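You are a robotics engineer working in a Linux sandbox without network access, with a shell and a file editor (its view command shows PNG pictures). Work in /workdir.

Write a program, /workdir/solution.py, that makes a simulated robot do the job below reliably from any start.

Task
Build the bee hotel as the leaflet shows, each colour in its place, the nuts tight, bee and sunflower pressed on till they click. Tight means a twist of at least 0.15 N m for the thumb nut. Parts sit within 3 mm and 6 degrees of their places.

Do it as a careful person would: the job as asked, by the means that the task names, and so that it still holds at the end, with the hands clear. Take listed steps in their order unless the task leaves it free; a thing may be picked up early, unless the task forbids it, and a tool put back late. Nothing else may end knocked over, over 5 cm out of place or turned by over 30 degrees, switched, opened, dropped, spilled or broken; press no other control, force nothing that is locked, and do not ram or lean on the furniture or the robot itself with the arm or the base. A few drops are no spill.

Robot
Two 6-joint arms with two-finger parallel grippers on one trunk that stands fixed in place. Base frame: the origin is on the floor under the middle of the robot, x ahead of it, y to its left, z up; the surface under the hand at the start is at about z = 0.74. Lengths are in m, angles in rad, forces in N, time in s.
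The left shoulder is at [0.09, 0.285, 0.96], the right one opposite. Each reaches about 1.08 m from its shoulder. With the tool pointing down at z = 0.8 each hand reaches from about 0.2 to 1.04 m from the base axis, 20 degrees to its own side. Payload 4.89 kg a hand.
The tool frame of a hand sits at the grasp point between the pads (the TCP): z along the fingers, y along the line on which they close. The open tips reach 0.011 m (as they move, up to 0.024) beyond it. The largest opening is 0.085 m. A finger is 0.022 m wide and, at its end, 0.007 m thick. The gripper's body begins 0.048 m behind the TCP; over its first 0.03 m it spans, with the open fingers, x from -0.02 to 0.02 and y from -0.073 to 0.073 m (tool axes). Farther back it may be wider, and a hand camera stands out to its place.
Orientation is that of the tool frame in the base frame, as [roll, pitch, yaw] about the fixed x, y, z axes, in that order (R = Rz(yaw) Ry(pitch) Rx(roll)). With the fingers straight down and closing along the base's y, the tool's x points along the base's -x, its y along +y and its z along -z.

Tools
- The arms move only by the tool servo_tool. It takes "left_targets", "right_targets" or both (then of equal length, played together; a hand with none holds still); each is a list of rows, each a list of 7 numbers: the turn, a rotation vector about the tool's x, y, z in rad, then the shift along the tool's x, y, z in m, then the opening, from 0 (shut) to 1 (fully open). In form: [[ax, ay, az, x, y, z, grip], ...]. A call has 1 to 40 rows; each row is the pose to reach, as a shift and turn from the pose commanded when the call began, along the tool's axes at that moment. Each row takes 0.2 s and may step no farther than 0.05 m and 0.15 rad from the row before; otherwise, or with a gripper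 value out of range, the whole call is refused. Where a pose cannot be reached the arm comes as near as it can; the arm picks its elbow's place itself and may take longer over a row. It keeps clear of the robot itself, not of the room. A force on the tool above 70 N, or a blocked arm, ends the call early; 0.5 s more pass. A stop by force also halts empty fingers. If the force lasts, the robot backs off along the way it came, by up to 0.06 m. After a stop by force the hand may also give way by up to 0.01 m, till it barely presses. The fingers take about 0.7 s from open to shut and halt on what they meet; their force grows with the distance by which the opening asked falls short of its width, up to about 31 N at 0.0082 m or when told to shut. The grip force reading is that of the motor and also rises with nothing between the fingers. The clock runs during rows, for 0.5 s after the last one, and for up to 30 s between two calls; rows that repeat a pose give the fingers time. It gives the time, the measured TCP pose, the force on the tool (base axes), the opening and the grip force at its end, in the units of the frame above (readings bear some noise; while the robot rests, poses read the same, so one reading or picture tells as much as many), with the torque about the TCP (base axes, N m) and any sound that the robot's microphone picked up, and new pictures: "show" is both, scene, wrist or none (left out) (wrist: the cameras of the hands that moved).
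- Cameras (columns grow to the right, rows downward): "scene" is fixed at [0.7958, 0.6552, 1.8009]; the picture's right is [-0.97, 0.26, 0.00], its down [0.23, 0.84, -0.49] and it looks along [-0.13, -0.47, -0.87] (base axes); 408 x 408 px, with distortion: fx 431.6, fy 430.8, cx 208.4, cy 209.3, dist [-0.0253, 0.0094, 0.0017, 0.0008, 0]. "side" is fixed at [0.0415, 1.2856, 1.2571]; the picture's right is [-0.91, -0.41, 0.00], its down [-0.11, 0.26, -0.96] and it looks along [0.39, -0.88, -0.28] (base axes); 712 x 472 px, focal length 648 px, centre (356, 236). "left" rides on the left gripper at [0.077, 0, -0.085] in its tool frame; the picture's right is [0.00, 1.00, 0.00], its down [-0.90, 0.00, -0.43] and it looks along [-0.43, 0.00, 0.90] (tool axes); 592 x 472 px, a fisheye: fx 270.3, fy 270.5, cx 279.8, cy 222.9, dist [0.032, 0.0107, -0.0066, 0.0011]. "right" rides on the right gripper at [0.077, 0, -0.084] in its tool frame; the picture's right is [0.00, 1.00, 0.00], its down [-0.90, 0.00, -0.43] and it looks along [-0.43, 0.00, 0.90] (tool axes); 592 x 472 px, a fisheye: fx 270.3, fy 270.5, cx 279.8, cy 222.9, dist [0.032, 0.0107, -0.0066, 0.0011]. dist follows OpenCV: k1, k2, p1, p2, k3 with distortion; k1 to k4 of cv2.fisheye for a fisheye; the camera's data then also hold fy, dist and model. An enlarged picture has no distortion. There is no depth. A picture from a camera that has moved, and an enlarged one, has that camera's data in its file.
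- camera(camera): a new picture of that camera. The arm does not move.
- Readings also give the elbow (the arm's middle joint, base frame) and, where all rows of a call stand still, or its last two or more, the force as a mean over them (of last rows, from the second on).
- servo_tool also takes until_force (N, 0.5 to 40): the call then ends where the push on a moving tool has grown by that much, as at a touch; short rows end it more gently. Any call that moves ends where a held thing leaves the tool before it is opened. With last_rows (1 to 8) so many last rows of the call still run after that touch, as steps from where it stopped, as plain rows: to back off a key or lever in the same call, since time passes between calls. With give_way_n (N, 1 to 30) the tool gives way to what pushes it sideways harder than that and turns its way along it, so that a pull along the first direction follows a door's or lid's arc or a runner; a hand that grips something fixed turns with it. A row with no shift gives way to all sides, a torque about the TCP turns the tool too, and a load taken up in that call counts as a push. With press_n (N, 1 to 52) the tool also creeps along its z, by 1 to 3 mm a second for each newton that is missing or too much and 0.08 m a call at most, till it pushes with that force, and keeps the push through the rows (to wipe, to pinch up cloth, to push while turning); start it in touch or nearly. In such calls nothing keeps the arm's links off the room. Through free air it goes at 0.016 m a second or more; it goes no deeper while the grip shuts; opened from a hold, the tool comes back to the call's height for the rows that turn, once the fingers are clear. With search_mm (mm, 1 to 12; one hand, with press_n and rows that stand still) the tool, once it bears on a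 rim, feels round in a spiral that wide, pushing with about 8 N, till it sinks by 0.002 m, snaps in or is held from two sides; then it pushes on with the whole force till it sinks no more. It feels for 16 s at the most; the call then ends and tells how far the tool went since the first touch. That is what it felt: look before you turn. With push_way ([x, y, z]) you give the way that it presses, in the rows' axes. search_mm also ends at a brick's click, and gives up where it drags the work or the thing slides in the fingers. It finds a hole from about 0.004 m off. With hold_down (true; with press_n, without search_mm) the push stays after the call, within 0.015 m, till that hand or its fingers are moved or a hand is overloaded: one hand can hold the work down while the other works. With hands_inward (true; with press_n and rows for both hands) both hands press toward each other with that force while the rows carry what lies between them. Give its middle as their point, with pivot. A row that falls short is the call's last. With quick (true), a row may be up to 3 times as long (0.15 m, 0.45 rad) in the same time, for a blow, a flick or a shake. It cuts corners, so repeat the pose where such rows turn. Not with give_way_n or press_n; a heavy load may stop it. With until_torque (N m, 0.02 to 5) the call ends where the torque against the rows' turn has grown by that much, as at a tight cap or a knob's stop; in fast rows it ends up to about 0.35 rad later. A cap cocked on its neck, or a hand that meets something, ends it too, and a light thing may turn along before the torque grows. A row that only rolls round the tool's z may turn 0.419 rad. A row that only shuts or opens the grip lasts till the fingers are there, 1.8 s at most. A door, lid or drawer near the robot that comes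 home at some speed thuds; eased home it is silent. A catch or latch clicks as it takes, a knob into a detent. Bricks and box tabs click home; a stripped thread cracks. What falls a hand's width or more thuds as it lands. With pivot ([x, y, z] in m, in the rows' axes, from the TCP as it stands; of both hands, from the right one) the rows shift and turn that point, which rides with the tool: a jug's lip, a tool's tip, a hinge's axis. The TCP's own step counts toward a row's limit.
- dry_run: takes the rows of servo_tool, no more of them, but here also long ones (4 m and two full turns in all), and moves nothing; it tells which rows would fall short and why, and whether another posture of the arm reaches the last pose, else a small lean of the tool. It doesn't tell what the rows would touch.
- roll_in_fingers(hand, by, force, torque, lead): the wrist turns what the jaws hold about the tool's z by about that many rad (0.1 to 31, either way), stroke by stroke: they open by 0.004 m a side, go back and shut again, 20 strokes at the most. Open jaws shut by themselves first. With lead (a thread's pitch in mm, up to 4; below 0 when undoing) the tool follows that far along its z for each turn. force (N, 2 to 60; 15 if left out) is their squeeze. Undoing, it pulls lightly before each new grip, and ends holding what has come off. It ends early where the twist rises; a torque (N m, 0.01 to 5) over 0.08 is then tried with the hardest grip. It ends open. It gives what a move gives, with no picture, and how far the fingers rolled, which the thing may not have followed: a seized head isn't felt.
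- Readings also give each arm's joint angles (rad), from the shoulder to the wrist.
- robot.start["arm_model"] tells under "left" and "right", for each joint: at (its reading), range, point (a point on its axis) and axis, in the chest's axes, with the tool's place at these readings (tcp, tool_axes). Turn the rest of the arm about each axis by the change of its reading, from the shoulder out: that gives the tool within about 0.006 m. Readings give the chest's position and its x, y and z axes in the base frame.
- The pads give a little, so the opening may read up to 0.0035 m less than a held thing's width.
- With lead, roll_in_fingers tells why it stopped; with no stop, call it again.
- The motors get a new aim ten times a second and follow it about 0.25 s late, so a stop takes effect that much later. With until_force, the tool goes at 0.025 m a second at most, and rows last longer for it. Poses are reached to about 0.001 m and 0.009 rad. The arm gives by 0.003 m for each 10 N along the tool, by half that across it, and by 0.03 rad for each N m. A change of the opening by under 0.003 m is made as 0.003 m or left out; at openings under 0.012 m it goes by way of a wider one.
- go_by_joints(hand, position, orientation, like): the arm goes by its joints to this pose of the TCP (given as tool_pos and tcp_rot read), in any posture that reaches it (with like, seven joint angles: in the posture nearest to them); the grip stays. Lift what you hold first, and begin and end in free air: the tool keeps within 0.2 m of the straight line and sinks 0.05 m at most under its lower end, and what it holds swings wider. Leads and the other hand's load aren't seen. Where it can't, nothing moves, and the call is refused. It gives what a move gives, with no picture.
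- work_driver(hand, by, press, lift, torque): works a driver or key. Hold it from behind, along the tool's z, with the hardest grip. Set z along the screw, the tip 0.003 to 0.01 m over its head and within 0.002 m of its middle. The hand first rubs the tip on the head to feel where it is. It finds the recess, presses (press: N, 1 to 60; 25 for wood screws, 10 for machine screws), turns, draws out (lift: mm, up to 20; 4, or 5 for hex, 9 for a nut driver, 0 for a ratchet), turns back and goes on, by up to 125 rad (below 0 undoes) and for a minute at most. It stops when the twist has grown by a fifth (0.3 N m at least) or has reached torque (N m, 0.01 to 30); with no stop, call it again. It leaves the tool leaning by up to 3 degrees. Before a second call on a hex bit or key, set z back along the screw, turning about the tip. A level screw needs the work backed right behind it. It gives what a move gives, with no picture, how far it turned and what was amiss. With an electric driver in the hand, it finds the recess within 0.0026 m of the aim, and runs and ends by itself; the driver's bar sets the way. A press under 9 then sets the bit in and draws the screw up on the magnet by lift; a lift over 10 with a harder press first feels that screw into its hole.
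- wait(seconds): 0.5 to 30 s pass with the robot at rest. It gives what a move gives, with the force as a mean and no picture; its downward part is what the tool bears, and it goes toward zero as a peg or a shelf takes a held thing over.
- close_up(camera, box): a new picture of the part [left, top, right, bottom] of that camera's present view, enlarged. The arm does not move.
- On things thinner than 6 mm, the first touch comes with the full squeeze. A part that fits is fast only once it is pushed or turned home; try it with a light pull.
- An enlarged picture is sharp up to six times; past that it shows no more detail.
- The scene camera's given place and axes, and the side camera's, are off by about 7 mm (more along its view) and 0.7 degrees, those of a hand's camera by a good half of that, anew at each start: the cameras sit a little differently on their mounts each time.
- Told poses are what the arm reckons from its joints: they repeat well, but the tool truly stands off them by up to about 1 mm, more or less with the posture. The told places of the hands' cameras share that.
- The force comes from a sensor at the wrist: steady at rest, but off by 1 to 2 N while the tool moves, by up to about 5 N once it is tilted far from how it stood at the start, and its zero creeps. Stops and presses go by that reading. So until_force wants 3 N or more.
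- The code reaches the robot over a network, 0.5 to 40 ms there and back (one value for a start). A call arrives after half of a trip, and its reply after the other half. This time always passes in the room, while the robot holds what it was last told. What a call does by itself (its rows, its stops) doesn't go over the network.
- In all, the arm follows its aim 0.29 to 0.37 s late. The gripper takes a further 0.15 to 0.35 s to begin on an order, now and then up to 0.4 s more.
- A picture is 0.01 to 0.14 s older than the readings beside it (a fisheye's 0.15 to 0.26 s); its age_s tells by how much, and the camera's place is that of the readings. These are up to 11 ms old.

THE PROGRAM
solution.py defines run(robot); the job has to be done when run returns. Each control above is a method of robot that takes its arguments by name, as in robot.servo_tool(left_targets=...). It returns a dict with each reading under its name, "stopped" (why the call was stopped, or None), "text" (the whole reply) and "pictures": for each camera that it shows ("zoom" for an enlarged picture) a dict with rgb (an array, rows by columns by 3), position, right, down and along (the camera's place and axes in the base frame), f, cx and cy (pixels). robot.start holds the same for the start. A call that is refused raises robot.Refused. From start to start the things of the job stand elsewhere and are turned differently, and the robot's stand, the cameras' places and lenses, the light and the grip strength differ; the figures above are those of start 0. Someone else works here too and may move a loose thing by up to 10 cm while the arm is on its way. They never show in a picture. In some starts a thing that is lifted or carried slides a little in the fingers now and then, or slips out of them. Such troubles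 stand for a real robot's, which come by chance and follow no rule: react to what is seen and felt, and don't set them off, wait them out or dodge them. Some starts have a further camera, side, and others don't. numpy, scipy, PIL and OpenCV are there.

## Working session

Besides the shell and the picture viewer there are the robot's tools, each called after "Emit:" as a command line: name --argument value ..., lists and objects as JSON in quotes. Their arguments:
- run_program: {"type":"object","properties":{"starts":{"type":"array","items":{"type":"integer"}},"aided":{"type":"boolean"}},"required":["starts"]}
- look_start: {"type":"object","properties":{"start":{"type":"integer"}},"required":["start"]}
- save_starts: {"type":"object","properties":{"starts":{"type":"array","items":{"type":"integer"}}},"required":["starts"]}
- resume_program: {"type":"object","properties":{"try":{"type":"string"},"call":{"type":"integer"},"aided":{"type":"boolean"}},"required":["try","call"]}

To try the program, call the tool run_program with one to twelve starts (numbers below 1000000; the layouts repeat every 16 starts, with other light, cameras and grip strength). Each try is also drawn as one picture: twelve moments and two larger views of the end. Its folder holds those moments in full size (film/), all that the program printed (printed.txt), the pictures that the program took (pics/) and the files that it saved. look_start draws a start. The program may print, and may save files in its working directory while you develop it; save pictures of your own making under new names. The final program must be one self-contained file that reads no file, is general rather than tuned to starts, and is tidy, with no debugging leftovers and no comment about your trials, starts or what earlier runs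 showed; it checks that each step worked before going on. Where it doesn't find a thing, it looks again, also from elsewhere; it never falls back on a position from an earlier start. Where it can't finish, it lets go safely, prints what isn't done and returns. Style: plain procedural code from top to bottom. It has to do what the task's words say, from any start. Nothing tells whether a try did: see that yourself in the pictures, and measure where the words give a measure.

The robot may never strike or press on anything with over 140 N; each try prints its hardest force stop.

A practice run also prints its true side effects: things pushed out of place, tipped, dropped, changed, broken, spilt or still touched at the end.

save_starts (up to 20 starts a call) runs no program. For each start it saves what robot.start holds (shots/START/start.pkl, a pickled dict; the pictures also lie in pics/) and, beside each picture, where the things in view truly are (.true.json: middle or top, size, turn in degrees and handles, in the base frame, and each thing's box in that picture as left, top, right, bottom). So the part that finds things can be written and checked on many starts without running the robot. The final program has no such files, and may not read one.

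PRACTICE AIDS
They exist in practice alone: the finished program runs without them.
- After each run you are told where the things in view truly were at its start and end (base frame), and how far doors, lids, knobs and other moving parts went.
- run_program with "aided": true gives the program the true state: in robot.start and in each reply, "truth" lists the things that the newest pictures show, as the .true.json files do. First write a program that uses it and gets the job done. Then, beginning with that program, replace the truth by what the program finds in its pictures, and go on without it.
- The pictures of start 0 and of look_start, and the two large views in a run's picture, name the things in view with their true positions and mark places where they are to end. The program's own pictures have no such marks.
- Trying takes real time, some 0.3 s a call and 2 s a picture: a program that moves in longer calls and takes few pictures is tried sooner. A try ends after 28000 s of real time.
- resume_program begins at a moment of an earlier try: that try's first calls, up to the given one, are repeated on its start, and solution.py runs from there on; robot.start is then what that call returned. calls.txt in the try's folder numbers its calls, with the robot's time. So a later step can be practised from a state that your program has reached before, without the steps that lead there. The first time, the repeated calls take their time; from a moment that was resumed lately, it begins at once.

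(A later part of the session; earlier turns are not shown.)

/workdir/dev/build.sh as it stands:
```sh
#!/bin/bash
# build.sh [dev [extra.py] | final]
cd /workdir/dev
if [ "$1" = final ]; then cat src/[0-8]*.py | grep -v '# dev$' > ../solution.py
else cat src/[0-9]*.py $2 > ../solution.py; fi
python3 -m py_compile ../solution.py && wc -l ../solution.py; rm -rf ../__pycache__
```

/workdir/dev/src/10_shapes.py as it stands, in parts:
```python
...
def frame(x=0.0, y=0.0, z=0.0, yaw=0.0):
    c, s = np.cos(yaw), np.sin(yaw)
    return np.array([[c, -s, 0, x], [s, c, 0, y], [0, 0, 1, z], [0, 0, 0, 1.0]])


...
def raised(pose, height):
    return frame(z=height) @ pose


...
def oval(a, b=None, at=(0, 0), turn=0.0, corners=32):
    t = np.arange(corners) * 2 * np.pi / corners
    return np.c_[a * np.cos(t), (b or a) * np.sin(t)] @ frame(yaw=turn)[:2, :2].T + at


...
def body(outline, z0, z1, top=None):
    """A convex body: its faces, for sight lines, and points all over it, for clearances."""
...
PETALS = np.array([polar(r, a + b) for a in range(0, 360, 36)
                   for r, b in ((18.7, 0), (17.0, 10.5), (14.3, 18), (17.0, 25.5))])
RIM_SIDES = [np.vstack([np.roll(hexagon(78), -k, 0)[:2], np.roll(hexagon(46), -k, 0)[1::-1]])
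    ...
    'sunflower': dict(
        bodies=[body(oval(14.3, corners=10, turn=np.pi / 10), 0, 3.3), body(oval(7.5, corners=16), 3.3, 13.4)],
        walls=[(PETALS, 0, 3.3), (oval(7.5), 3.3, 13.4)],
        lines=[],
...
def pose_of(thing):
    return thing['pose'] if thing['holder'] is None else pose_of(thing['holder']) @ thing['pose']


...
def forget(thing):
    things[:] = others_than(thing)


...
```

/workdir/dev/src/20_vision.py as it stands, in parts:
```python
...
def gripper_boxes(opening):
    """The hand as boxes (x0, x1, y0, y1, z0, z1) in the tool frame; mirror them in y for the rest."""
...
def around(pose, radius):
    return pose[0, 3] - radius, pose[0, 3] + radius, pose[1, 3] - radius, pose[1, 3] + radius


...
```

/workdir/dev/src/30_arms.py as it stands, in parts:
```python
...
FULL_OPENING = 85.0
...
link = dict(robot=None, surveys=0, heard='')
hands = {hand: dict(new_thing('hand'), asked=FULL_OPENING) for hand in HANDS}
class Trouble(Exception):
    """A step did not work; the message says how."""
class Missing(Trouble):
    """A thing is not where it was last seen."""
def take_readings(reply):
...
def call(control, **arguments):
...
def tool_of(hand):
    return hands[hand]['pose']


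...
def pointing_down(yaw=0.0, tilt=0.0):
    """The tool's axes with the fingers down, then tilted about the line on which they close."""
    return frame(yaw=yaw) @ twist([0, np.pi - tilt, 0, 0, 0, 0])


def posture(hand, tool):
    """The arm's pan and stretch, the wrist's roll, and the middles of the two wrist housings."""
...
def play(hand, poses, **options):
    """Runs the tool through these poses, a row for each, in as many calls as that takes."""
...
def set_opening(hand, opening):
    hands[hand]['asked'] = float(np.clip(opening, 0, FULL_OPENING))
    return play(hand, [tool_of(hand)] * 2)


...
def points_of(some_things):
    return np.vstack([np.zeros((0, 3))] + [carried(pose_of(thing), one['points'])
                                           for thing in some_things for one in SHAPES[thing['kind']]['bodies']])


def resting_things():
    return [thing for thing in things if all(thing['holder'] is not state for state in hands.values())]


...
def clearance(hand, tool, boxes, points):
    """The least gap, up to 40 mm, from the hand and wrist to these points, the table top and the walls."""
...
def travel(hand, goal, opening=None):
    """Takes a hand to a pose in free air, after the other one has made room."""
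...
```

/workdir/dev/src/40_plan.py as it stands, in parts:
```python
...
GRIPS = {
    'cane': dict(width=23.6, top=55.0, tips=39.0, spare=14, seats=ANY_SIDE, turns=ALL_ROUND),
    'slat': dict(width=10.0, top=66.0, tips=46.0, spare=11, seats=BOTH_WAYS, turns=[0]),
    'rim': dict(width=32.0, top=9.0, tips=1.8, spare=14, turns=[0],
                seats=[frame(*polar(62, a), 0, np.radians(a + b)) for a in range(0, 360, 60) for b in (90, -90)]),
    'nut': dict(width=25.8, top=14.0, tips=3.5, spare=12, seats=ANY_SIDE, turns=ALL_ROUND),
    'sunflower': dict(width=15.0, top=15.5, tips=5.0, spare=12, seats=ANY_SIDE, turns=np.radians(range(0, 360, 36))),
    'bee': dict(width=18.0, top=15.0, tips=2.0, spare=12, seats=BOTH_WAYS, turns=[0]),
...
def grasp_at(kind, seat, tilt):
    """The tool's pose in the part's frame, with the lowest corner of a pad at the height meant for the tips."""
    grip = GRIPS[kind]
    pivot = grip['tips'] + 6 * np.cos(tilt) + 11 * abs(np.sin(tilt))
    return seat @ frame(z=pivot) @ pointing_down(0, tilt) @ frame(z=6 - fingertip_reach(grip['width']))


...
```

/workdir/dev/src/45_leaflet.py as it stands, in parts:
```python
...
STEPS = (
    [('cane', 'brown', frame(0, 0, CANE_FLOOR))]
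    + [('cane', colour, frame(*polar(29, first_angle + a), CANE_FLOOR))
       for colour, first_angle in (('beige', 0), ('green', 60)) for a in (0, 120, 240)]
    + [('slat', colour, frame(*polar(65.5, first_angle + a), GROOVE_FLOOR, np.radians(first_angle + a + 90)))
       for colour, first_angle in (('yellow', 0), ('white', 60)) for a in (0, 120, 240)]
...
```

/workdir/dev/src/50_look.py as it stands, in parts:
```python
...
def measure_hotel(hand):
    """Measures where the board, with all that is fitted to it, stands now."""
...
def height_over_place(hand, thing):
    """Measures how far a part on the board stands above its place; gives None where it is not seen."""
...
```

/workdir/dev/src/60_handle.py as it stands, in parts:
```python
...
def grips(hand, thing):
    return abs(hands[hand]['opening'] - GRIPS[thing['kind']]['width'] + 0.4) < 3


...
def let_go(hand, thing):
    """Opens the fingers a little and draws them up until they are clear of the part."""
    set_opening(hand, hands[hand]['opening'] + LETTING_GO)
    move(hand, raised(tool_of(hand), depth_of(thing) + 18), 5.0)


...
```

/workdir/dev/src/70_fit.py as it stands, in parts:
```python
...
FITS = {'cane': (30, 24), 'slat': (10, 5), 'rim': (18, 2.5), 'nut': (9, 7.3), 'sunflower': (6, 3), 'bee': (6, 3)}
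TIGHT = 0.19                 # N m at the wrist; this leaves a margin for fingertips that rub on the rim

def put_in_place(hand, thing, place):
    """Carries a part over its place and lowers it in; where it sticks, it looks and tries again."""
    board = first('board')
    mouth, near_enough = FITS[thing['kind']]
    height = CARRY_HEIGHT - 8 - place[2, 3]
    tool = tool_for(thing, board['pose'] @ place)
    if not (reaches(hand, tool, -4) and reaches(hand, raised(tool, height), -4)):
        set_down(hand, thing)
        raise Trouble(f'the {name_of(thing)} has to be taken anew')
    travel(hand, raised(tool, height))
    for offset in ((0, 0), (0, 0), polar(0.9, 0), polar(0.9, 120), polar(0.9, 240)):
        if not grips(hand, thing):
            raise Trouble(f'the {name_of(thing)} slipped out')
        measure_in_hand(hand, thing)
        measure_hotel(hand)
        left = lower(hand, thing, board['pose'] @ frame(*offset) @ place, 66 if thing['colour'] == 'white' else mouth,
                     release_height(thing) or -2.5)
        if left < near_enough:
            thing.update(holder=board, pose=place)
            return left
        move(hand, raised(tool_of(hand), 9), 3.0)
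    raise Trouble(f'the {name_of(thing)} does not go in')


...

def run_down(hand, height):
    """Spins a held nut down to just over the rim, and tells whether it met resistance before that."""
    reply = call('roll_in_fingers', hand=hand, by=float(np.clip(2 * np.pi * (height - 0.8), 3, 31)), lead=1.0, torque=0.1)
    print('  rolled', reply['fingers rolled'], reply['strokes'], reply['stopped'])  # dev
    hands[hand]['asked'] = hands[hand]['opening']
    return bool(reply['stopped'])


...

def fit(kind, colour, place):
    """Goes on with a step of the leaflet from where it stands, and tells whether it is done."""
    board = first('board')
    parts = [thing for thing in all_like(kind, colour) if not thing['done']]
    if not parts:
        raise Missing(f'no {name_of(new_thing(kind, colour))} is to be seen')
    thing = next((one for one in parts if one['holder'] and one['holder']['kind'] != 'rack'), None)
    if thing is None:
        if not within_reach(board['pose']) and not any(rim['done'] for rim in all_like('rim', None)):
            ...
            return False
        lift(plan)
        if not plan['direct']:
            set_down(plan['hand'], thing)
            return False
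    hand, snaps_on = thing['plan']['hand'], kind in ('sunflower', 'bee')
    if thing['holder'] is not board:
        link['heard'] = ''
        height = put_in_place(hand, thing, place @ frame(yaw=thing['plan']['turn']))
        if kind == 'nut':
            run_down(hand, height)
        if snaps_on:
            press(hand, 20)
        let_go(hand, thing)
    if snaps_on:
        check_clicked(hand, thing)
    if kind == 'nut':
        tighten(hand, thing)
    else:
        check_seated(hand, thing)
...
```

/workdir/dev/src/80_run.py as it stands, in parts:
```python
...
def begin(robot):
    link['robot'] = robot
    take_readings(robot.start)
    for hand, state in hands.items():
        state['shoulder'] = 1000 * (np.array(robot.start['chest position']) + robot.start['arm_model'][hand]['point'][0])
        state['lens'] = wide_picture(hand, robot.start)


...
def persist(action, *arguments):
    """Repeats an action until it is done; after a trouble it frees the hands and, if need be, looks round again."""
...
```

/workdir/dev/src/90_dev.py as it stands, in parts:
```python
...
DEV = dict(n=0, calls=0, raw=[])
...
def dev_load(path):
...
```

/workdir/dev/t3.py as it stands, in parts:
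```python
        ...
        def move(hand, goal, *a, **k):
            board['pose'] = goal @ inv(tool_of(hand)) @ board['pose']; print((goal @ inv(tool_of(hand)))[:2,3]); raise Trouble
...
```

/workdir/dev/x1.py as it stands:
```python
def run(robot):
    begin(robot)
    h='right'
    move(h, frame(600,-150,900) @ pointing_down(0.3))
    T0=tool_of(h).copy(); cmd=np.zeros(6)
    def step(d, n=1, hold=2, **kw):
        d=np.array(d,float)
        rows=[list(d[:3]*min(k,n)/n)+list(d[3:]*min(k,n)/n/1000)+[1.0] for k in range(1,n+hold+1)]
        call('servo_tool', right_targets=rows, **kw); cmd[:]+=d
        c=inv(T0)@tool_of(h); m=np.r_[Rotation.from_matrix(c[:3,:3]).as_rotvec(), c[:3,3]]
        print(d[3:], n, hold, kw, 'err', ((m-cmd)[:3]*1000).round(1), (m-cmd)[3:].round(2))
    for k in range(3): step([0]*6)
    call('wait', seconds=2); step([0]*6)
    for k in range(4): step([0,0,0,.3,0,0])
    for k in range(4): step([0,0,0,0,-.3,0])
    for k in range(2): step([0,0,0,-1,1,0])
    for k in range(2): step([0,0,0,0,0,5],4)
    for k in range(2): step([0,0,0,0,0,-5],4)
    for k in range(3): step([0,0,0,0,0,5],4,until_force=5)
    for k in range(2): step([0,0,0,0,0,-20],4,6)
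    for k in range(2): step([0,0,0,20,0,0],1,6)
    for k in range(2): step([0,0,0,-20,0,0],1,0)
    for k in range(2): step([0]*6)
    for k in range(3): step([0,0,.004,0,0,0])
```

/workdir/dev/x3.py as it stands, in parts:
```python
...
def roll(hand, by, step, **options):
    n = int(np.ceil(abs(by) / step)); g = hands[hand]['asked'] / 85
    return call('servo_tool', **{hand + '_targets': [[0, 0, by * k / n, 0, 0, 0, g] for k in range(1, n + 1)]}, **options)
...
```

```bash
cd /workdir/dev; python3 - <<'EOF'
import re
p='src/10_shapes.py'; s=open(p).read()
s=s.replace("((18.7, 0), (17.0, 10.5), (14.3, 18), (17.0, 25.5))","((18.8, 0), (16.6, 10.5), (13.9, 18), (16.6, 25.5))")
s=s.replace("bodies=[body(oval(14.3, corners=10, turn=np.pi / 10), 0, 3.3), body(oval(7.5, corners=16), 3.3, 13.4)],","bodies=[body(oval(13.9, corners=10, turn=np.pi / 10), 0.8, 4.0), body(oval(7.5, corners=16), 4.1, 12.9)],")
s=s.replace("walls=[(PETALS, 0, 3.3), (oval(7.5), 3.3, 13.4)],","walls=[(PETALS, 0.8, 4.0), (oval(7.5), 4.1, 12.9)],")
open(p,'w').write(s)
p='src/40_plan.py'; s=open(p).read()
s=s.replace("'nut': dict(width=25.8, top=14.0, tips=3.5,","'nut': dict(width=25.8, top=14.0, tips=4.5,")
s=s.replace("'sunflower': dict(width=15.0, top=15.5, tips=5.0,","'sunflower': dict(width=15.0, top=15.5, tips=5.5,")
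open(p,'w').write(s)
p='src/70_fit.py'; s=open(p).read()
a=s.index("def run_down("); b=s.index("def fit(")
new='''def roll(hand, angle, step, **options):
    """Turns the wrist about the line of the fingers; an angle above 0 screws a nut on."""
    count = int(np.ceil(abs(angle) / step))
    rows = [[0, 0, float(angle * (k + 1) / count), 0, 0, 0, hands[hand]['asked'] / FULL_OPENING] for k in range(count)]
    return call('servo_tool', **{hand + '_targets': rows}, **options)


def tool_on_nut(hand, nut, wrist_roll, height):
    upright = frame(*raised(pose_of(nut), height)[:3, 3])
    return upright @ grasp_at('nut', frame(yaw=posture(hand, upright @ pointing_down())[0] + wrist_roll), 0)


def free_rolls(hand, nut):
    """The widest range over which the wrist can roll above a nut with the hand clear of all that stands around."""
    points = points_of([thing for thing in resting_things() if thing['holder'] is None and thing['kind'] != 'board'])
    blocked = [-2.9] + [angle for angle in np.arange(-2.7, 2.8, 0.2)
                        if clearance(hand, tool_on_nut(hand, nut, angle, 0), gripper_boxes(40), points) < 12] + [2.9]
    widest = np.diff(blocked).argmax()
    return blocked[widest] + 0.2, blocked[widest + 1] - 0.2


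def start_thread(hand, nut):
    """Gives a nut that rests on the tip of its stud a first part turn, so that it stays on."""
    stud = frame(*(tool_of(hand) @ nut['held'])[:3, 3])
    angle = np.clip(posture(hand, tool_of(hand))[2] - free_rolls(hand, nut)[0], 0.1, 1.5)
    play(hand, [stud @ frame(yaw=-a) @ inv(stud) @ tool_of(hand) for a in np.linspace(0, angle, 13)], press_n=3)


def screw_on(hand, nut, height):
    """Spins a nut down in strokes, then turns it on in small steps, and tells whether the twist got high enough.

    The hand presses down as it turns, so that the hotel does not turn along on the table."""
    low, high = free_rolls(hand, nut)
    stroke, idle, twists = max(0.4, high - low - 0.8), [], []
    for _ in range(12):
        reply = move(hand, tool_on_nut(hand, nut, high, max(height, 0.0)), 4.0, until_force=6)
        idle.append(reply[hand + '_torque'][2])
        if not reply['stopped']:
            set_opening(hand, 0)
        if not grips(hand, nut):
            raise Trouble('the fingers did not get hold of the nut')
        print('  stroke %.1f h %.1f z %.1f idle %.2f' % (stroke, height, (tool_of(hand) - tool_on_nut(hand, nut, high, 0))[2, 3], idle[-1]), end='')  # dev
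        reply = roll(hand, stroke, 0.4, press_n=7, until_torque=0.1)
        print(' -> roll %.2f T %.2f z %.1f' % (posture(hand, tool_of(hand))[2], reply[hand + '_torque'][2], (tool_of(hand) - tool_on_nut(hand, nut, high, 0))[2, 3]), hands[hand]['force'], reply['time_s'])  # dev
        if reply['stopped']:
            break
        set_opening(hand, GRIPS['nut']['width'] + GRIPS['nut']['spare'])
        roll(hand, -stroke, 0.4)
        height -= stroke / (2 * np.pi) * THREAD_PITCH
    else:
        return False
    for _ in range(8):
        twists.append(roll(hand, 0.1, 0.1, press_n=8)[hand + '_torque'][2] - np.mean(idle))
        if sum(twist_read >= TIGHT for twist_read in twists) == 2:
            break
    print('  twists', np.round(twists, 2), 'z %.1f' % (tool_of(hand) - tool_on_nut(hand, nut, high, 0))[2, 3])  # dev
    return sum(twist_read >= TIGHT for twist_read in twists) == 2


def tighten(hand, nut):
    """Screws a nut on until it is tight, and sees that it then lies on the rim."""
    tight = False
    for _ in range(7):
        travel(hand, tool_on_nut(hand, nut, free_rolls(hand, nut)[1], 32), GRIPS['nut']['width'] + GRIPS['nut']['spare'])
        measure_hotel(hand)
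        height = height_over_place(hand, nut)
        if height is None:
            forget(nut)
            raise Missing('the nut is not on its stud')
        if tight and height < 1.8:
            return
        tight = screw_on(hand, nut, height)
        let_go(hand, nut)
    raise Trouble('the nut does not get tight')


'''
s=s[:a]+new+s[b:]
s=s.replace("TIGHT = 0.19                 # N m at the wrist; this leaves a margin for fingertips that rub on the rim","TIGHT = 0.2                  # N m at the wrist: the twist asked for, and a margin for the sensor's noise\nTHREAD_PITCH = 1.0")
s=s.replace("""        height = put_in_place(hand, thing, place @ frame(yaw=thing['plan']['turn']))
        if kind == 'nut':
            run_down(hand, height)
""","""        put_in_place(hand, thing, place @ frame(yaw=thing['plan']['turn']))
        if kind == 'nut':
            start_thread(hand, thing)
""")
s=s.replace("""            thing.update(holder=board, pose=place)
            return left
""","""            thing.update(holder=board, pose=place, held=thing['pose'])
            return
""")
open(p,'w').write(s)
EOF
cat > x4.py <<'EOF'
def run(robot):
    begin(robot); dev_load('/workdir/runs/017_start1/state0053.pkl'); take_readings(robot.start)
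    persist(fit, *STEPS[14])
EOF
grep -n "def run" -A6 x1.py x2.py | head -40; head -3 ../runs/017_start1/calls.txt | cut -c1-200; sed -n '52,55p' ../runs/017_start1/calls.txt | cut -c1-200
```

```text
x1.py:1:def run(robot):
x1.py-2-    begin(robot)
x1.py-3-    h='right'
x1.py-4-    move(h, frame(600,-150,900) @ pointing_down(0.3))
x1.py-5-    T0=tool_of(h).copy(); cmd=np.zeros(6)
x1.py-6-    def step(d, n=1, hold=2, **kw):
x1.py-7-        d=np.array(d,float)
--
x2.py:9:def run(robot):
x2.py-10-    link['robot'] = robot
x2.py-11-    dev_load('/workdir/runs/011_start0/state0375.pkl'); DEV['calls'] = 375; DEV['n'] = 154
x2.py-12-    take_readings(robot.start)
x2.py-13-    board = first('board'); nut = first('nut'); hand = 'right'
x2.py-14-    def centre():
x2.py-15-        move(hand, raised(tool_of(hand), 12), 4.0)
1 3.0 s servo_tool
2 5.8 s servo_tool
3 5.8 s camera
52 121.0 s servo_tool
53 121.0 s close_up
54 138.4 s servo_tool
55 144.8 s servo_tool
```

```bash
cd /workdir/dev; python3 - <<'EOF'
p='src/70_fit.py'; s=open(p).read()
s=s.replace("twist_read >= TIGHT for twist_read in","reading >= TIGHT for reading in")
s=s.replace("    stud = frame(*(tool_of(hand) @ nut['held'])[:3, 3])\n","    stud = frame(*pose_of(nut)[:3, 3])\n")
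s=s.replace("pose=place, held=thing['pose'])","pose=place)")
open(p,'w').write(s)
EOF
cat > x4.py <<'EOF'
def run(robot):
    link['robot'] = robot; dev_load('/workdir/runs/017_start1/state0053.pkl'); DEV['calls'] = 53; take_readings(robot.start)
    persist(fit, *STEPS[14])
EOF
./build.sh dev x4.py
```

```text
1548 ../solution.py
```

Emit:
resume_program --try "017_start1" --call 53

```text
start 1: the program ran to its end; ended at 269 s after 66 calls; force stops 0; side effects: none; picture: runs/018_start1/film.png
truly, at the start (base frame, m): hexagon back board middle [0.736, -0.084, 0.785], turned -108.0 degrees; brown bamboo cane middle [0.847, 0.102, 0.767], turned -25.0 degrees; beige bamboo cane middle [0.951, 0.268, 0.767], turned 29.0 degrees; green bamboo cane middle [0.807, 0.231, 0.767], turned -48.0 degrees; beige bamboo cane middle [0.724, 0.289, 0.767], turned -85.0 degrees; green bamboo cane middle [0.587, 0.101, 0.767], turned 112.0 degrees; beige bamboo cane middle [0.85, 0.279, 0.767], turned 94.0 degrees; green bamboo cane middle [0.788, 0.373, 0.767], turned 150.0 degrees; yellow wall slat middle [0.682, 0.11, 0.781], turned -90.0 degrees; yellow wall slat middle [0.724, 0.11, 0.781], turned -90.0 degrees; yellow wall slat middle [0.766, 0.11, 0.781], turned -90.0 degrees; white wall slat middle [0.719, -0.324, 0.781], turned -67.0 degrees; white wall slat middle [0.758, -0.308, 0.781], turned -67.0 degrees; white wall slat middle [0.797, -0.292, 0.781], turned -67.0 degrees; hexagon rim middle [0.909, -0.552, 0.747], turned 90.0 degrees; thumb nut middle [0.624, 0.251, 0.747], turned 99.0 degrees
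truly, at the end (base frame, m): hexagon back board middle [0.738, -0.077, 0.785], turned -115.0 degrees; brown bamboo cane middle [0.847, 0.102, 0.767], turned -25.0 degrees; beige bamboo cane middle [0.951, 0.268, 0.767], turned 29.0 degrees; green bamboo cane middle [0.807, 0.231, 0.767], turned -48.0 degrees; beige bamboo cane middle [0.724, 0.289, 0.767], turned -85.0 degrees; green bamboo cane middle [0.587, 0.101, 0.767], turned 112.0 degrees; beige bamboo cane middle [0.85, 0.279, 0.767], turned 94.0 degrees; green bamboo cane middle [0.788, 0.373, 0.767], turned 150.0 degrees; yellow wall slat middle [0.682, 0.11, 0.781], turned -90.0 degrees; yellow wall slat middle [0.724, 0.11, 0.781], turned -90.0 degrees; yellow wall slat middle [0.766, 0.11, 0.781], turned -90.0 degrees; white wall slat middle [0.719, -0.324, 0.781], turned -67.0 degrees; white wall slat middle [0.758, -0.308, 0.781], turned -67.0 degrees; white wall slat middle [0.797, -0.292, 0.781], turned -67.0 degrees; hexagon rim middle [0.909, -0.552, 0.747], turned 90.0 degrees; thumb nut middle [0.782, -0.098, 0.828], turned 164.0 degrees
pick nut right 0.0 1.4 True [622. 252.]
  locate nut score 1.00 share 0.99 hits 69 [ 2.06 -0.84 -0.5 ] 0.0
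      (v001 call 56)
  locate nut score 1.00 share 1.00 hits 70 [-0.21 -0.28 -0.01] 0.0
      (v002 call 58)
  shut 25.6 43.3 [0.4 0.4 0.8] [ 0.16  0.53 -0.44]
  in hand share 1.00 hits 53 [ 0.11  0.15 -0.25] [0.0003 0.0078 0.    ]
      (v003 call 63)
  hotel share 0.99 hits 405 [ 2.6   0.24 -0.23] -0.02 [-0.0018  0.0004]
      (v004 call 64)
  lowered False [-0.11  0.58 13.67] [ 0.   0.5 -1.2]
    [call 66] stopped: stopped in row 9 (right hand): touch
  lowered True [ 0.44 -0.55  5.47] [1.4 0.4 0.1]
  hotel share 1.00 hits 400 [-0.14 -0.41 -0.11] -0.2 [-0.0008  0.0003]
      (v005 call 71)
  fitted share 0.93 hits 65 [-0.29  0.31  5.  ]
      (v006 call 72)
  stroke 4.6 h 5.0 z 4.8 idle 0.00 -> roll -1.90 T 0.02 z 4.1 [-1.  -0.6  7.8] 172.8
  stroke 4.6 h 4.3 z 4.2 idle -0.03 -> roll -1.90 T 0.02 z 3.6 [-1.4 -0.5  6.5] 185.7
  stroke 4.6 h 3.5 z 3.7 idle -0.03 -> roll -1.90 T 0.02 z 2.6 [-0.2 -2.6  7.2] 197.4
  stroke 4.6 h 2.8 z 2.8 idle -0.02 -> roll -1.90 T 0.02 z 2.0 [-0.1 -2.6  7.4] 208.3
  stroke 4.6 h 2.1 z 1.8 idle -0.03 -> roll -1.90 T 0.01 z 1.4 [-1.  -2.2  6.1] 219.4
  stroke 4.6 h 1.3 z 2.2 idle -0.02 -> roll -1.90 T 0.01 z 1.2 [-0.9 -0.2  7.8] 230.7
  stroke 4.6 h 0.6 z -0.0 idle -0.01 -> roll -1.91 T 0.01 z -0.7 [-2.1 -2.2  6.7] 241.3
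  stroke 4.6 h -0.1 z 0.6 idle -0.02    [call 110] stopped: stopped in row 12 (right hand): the torque grew by the amount asked; the commanded pose is now the measured one
 -> roll -1.12 T -0.04 z -0.6 [ 0.7  0.7 -0.9] 252.6
  twists [0.2  0.33 0.3 ] z -0.8
  hotel share 1.00 hits 395 [ 3.28  8.55 -0.02] -6.86 [-0.0009  0.0001]
      (v007 call 118)
  fitted share 0.99 hits 69 [-0.02 -0.46  0.64]
      (v008 call 119)
```

```bash
cd /workdir/dev
./build.sh dev
```

```text
1545 ../solution.py
```

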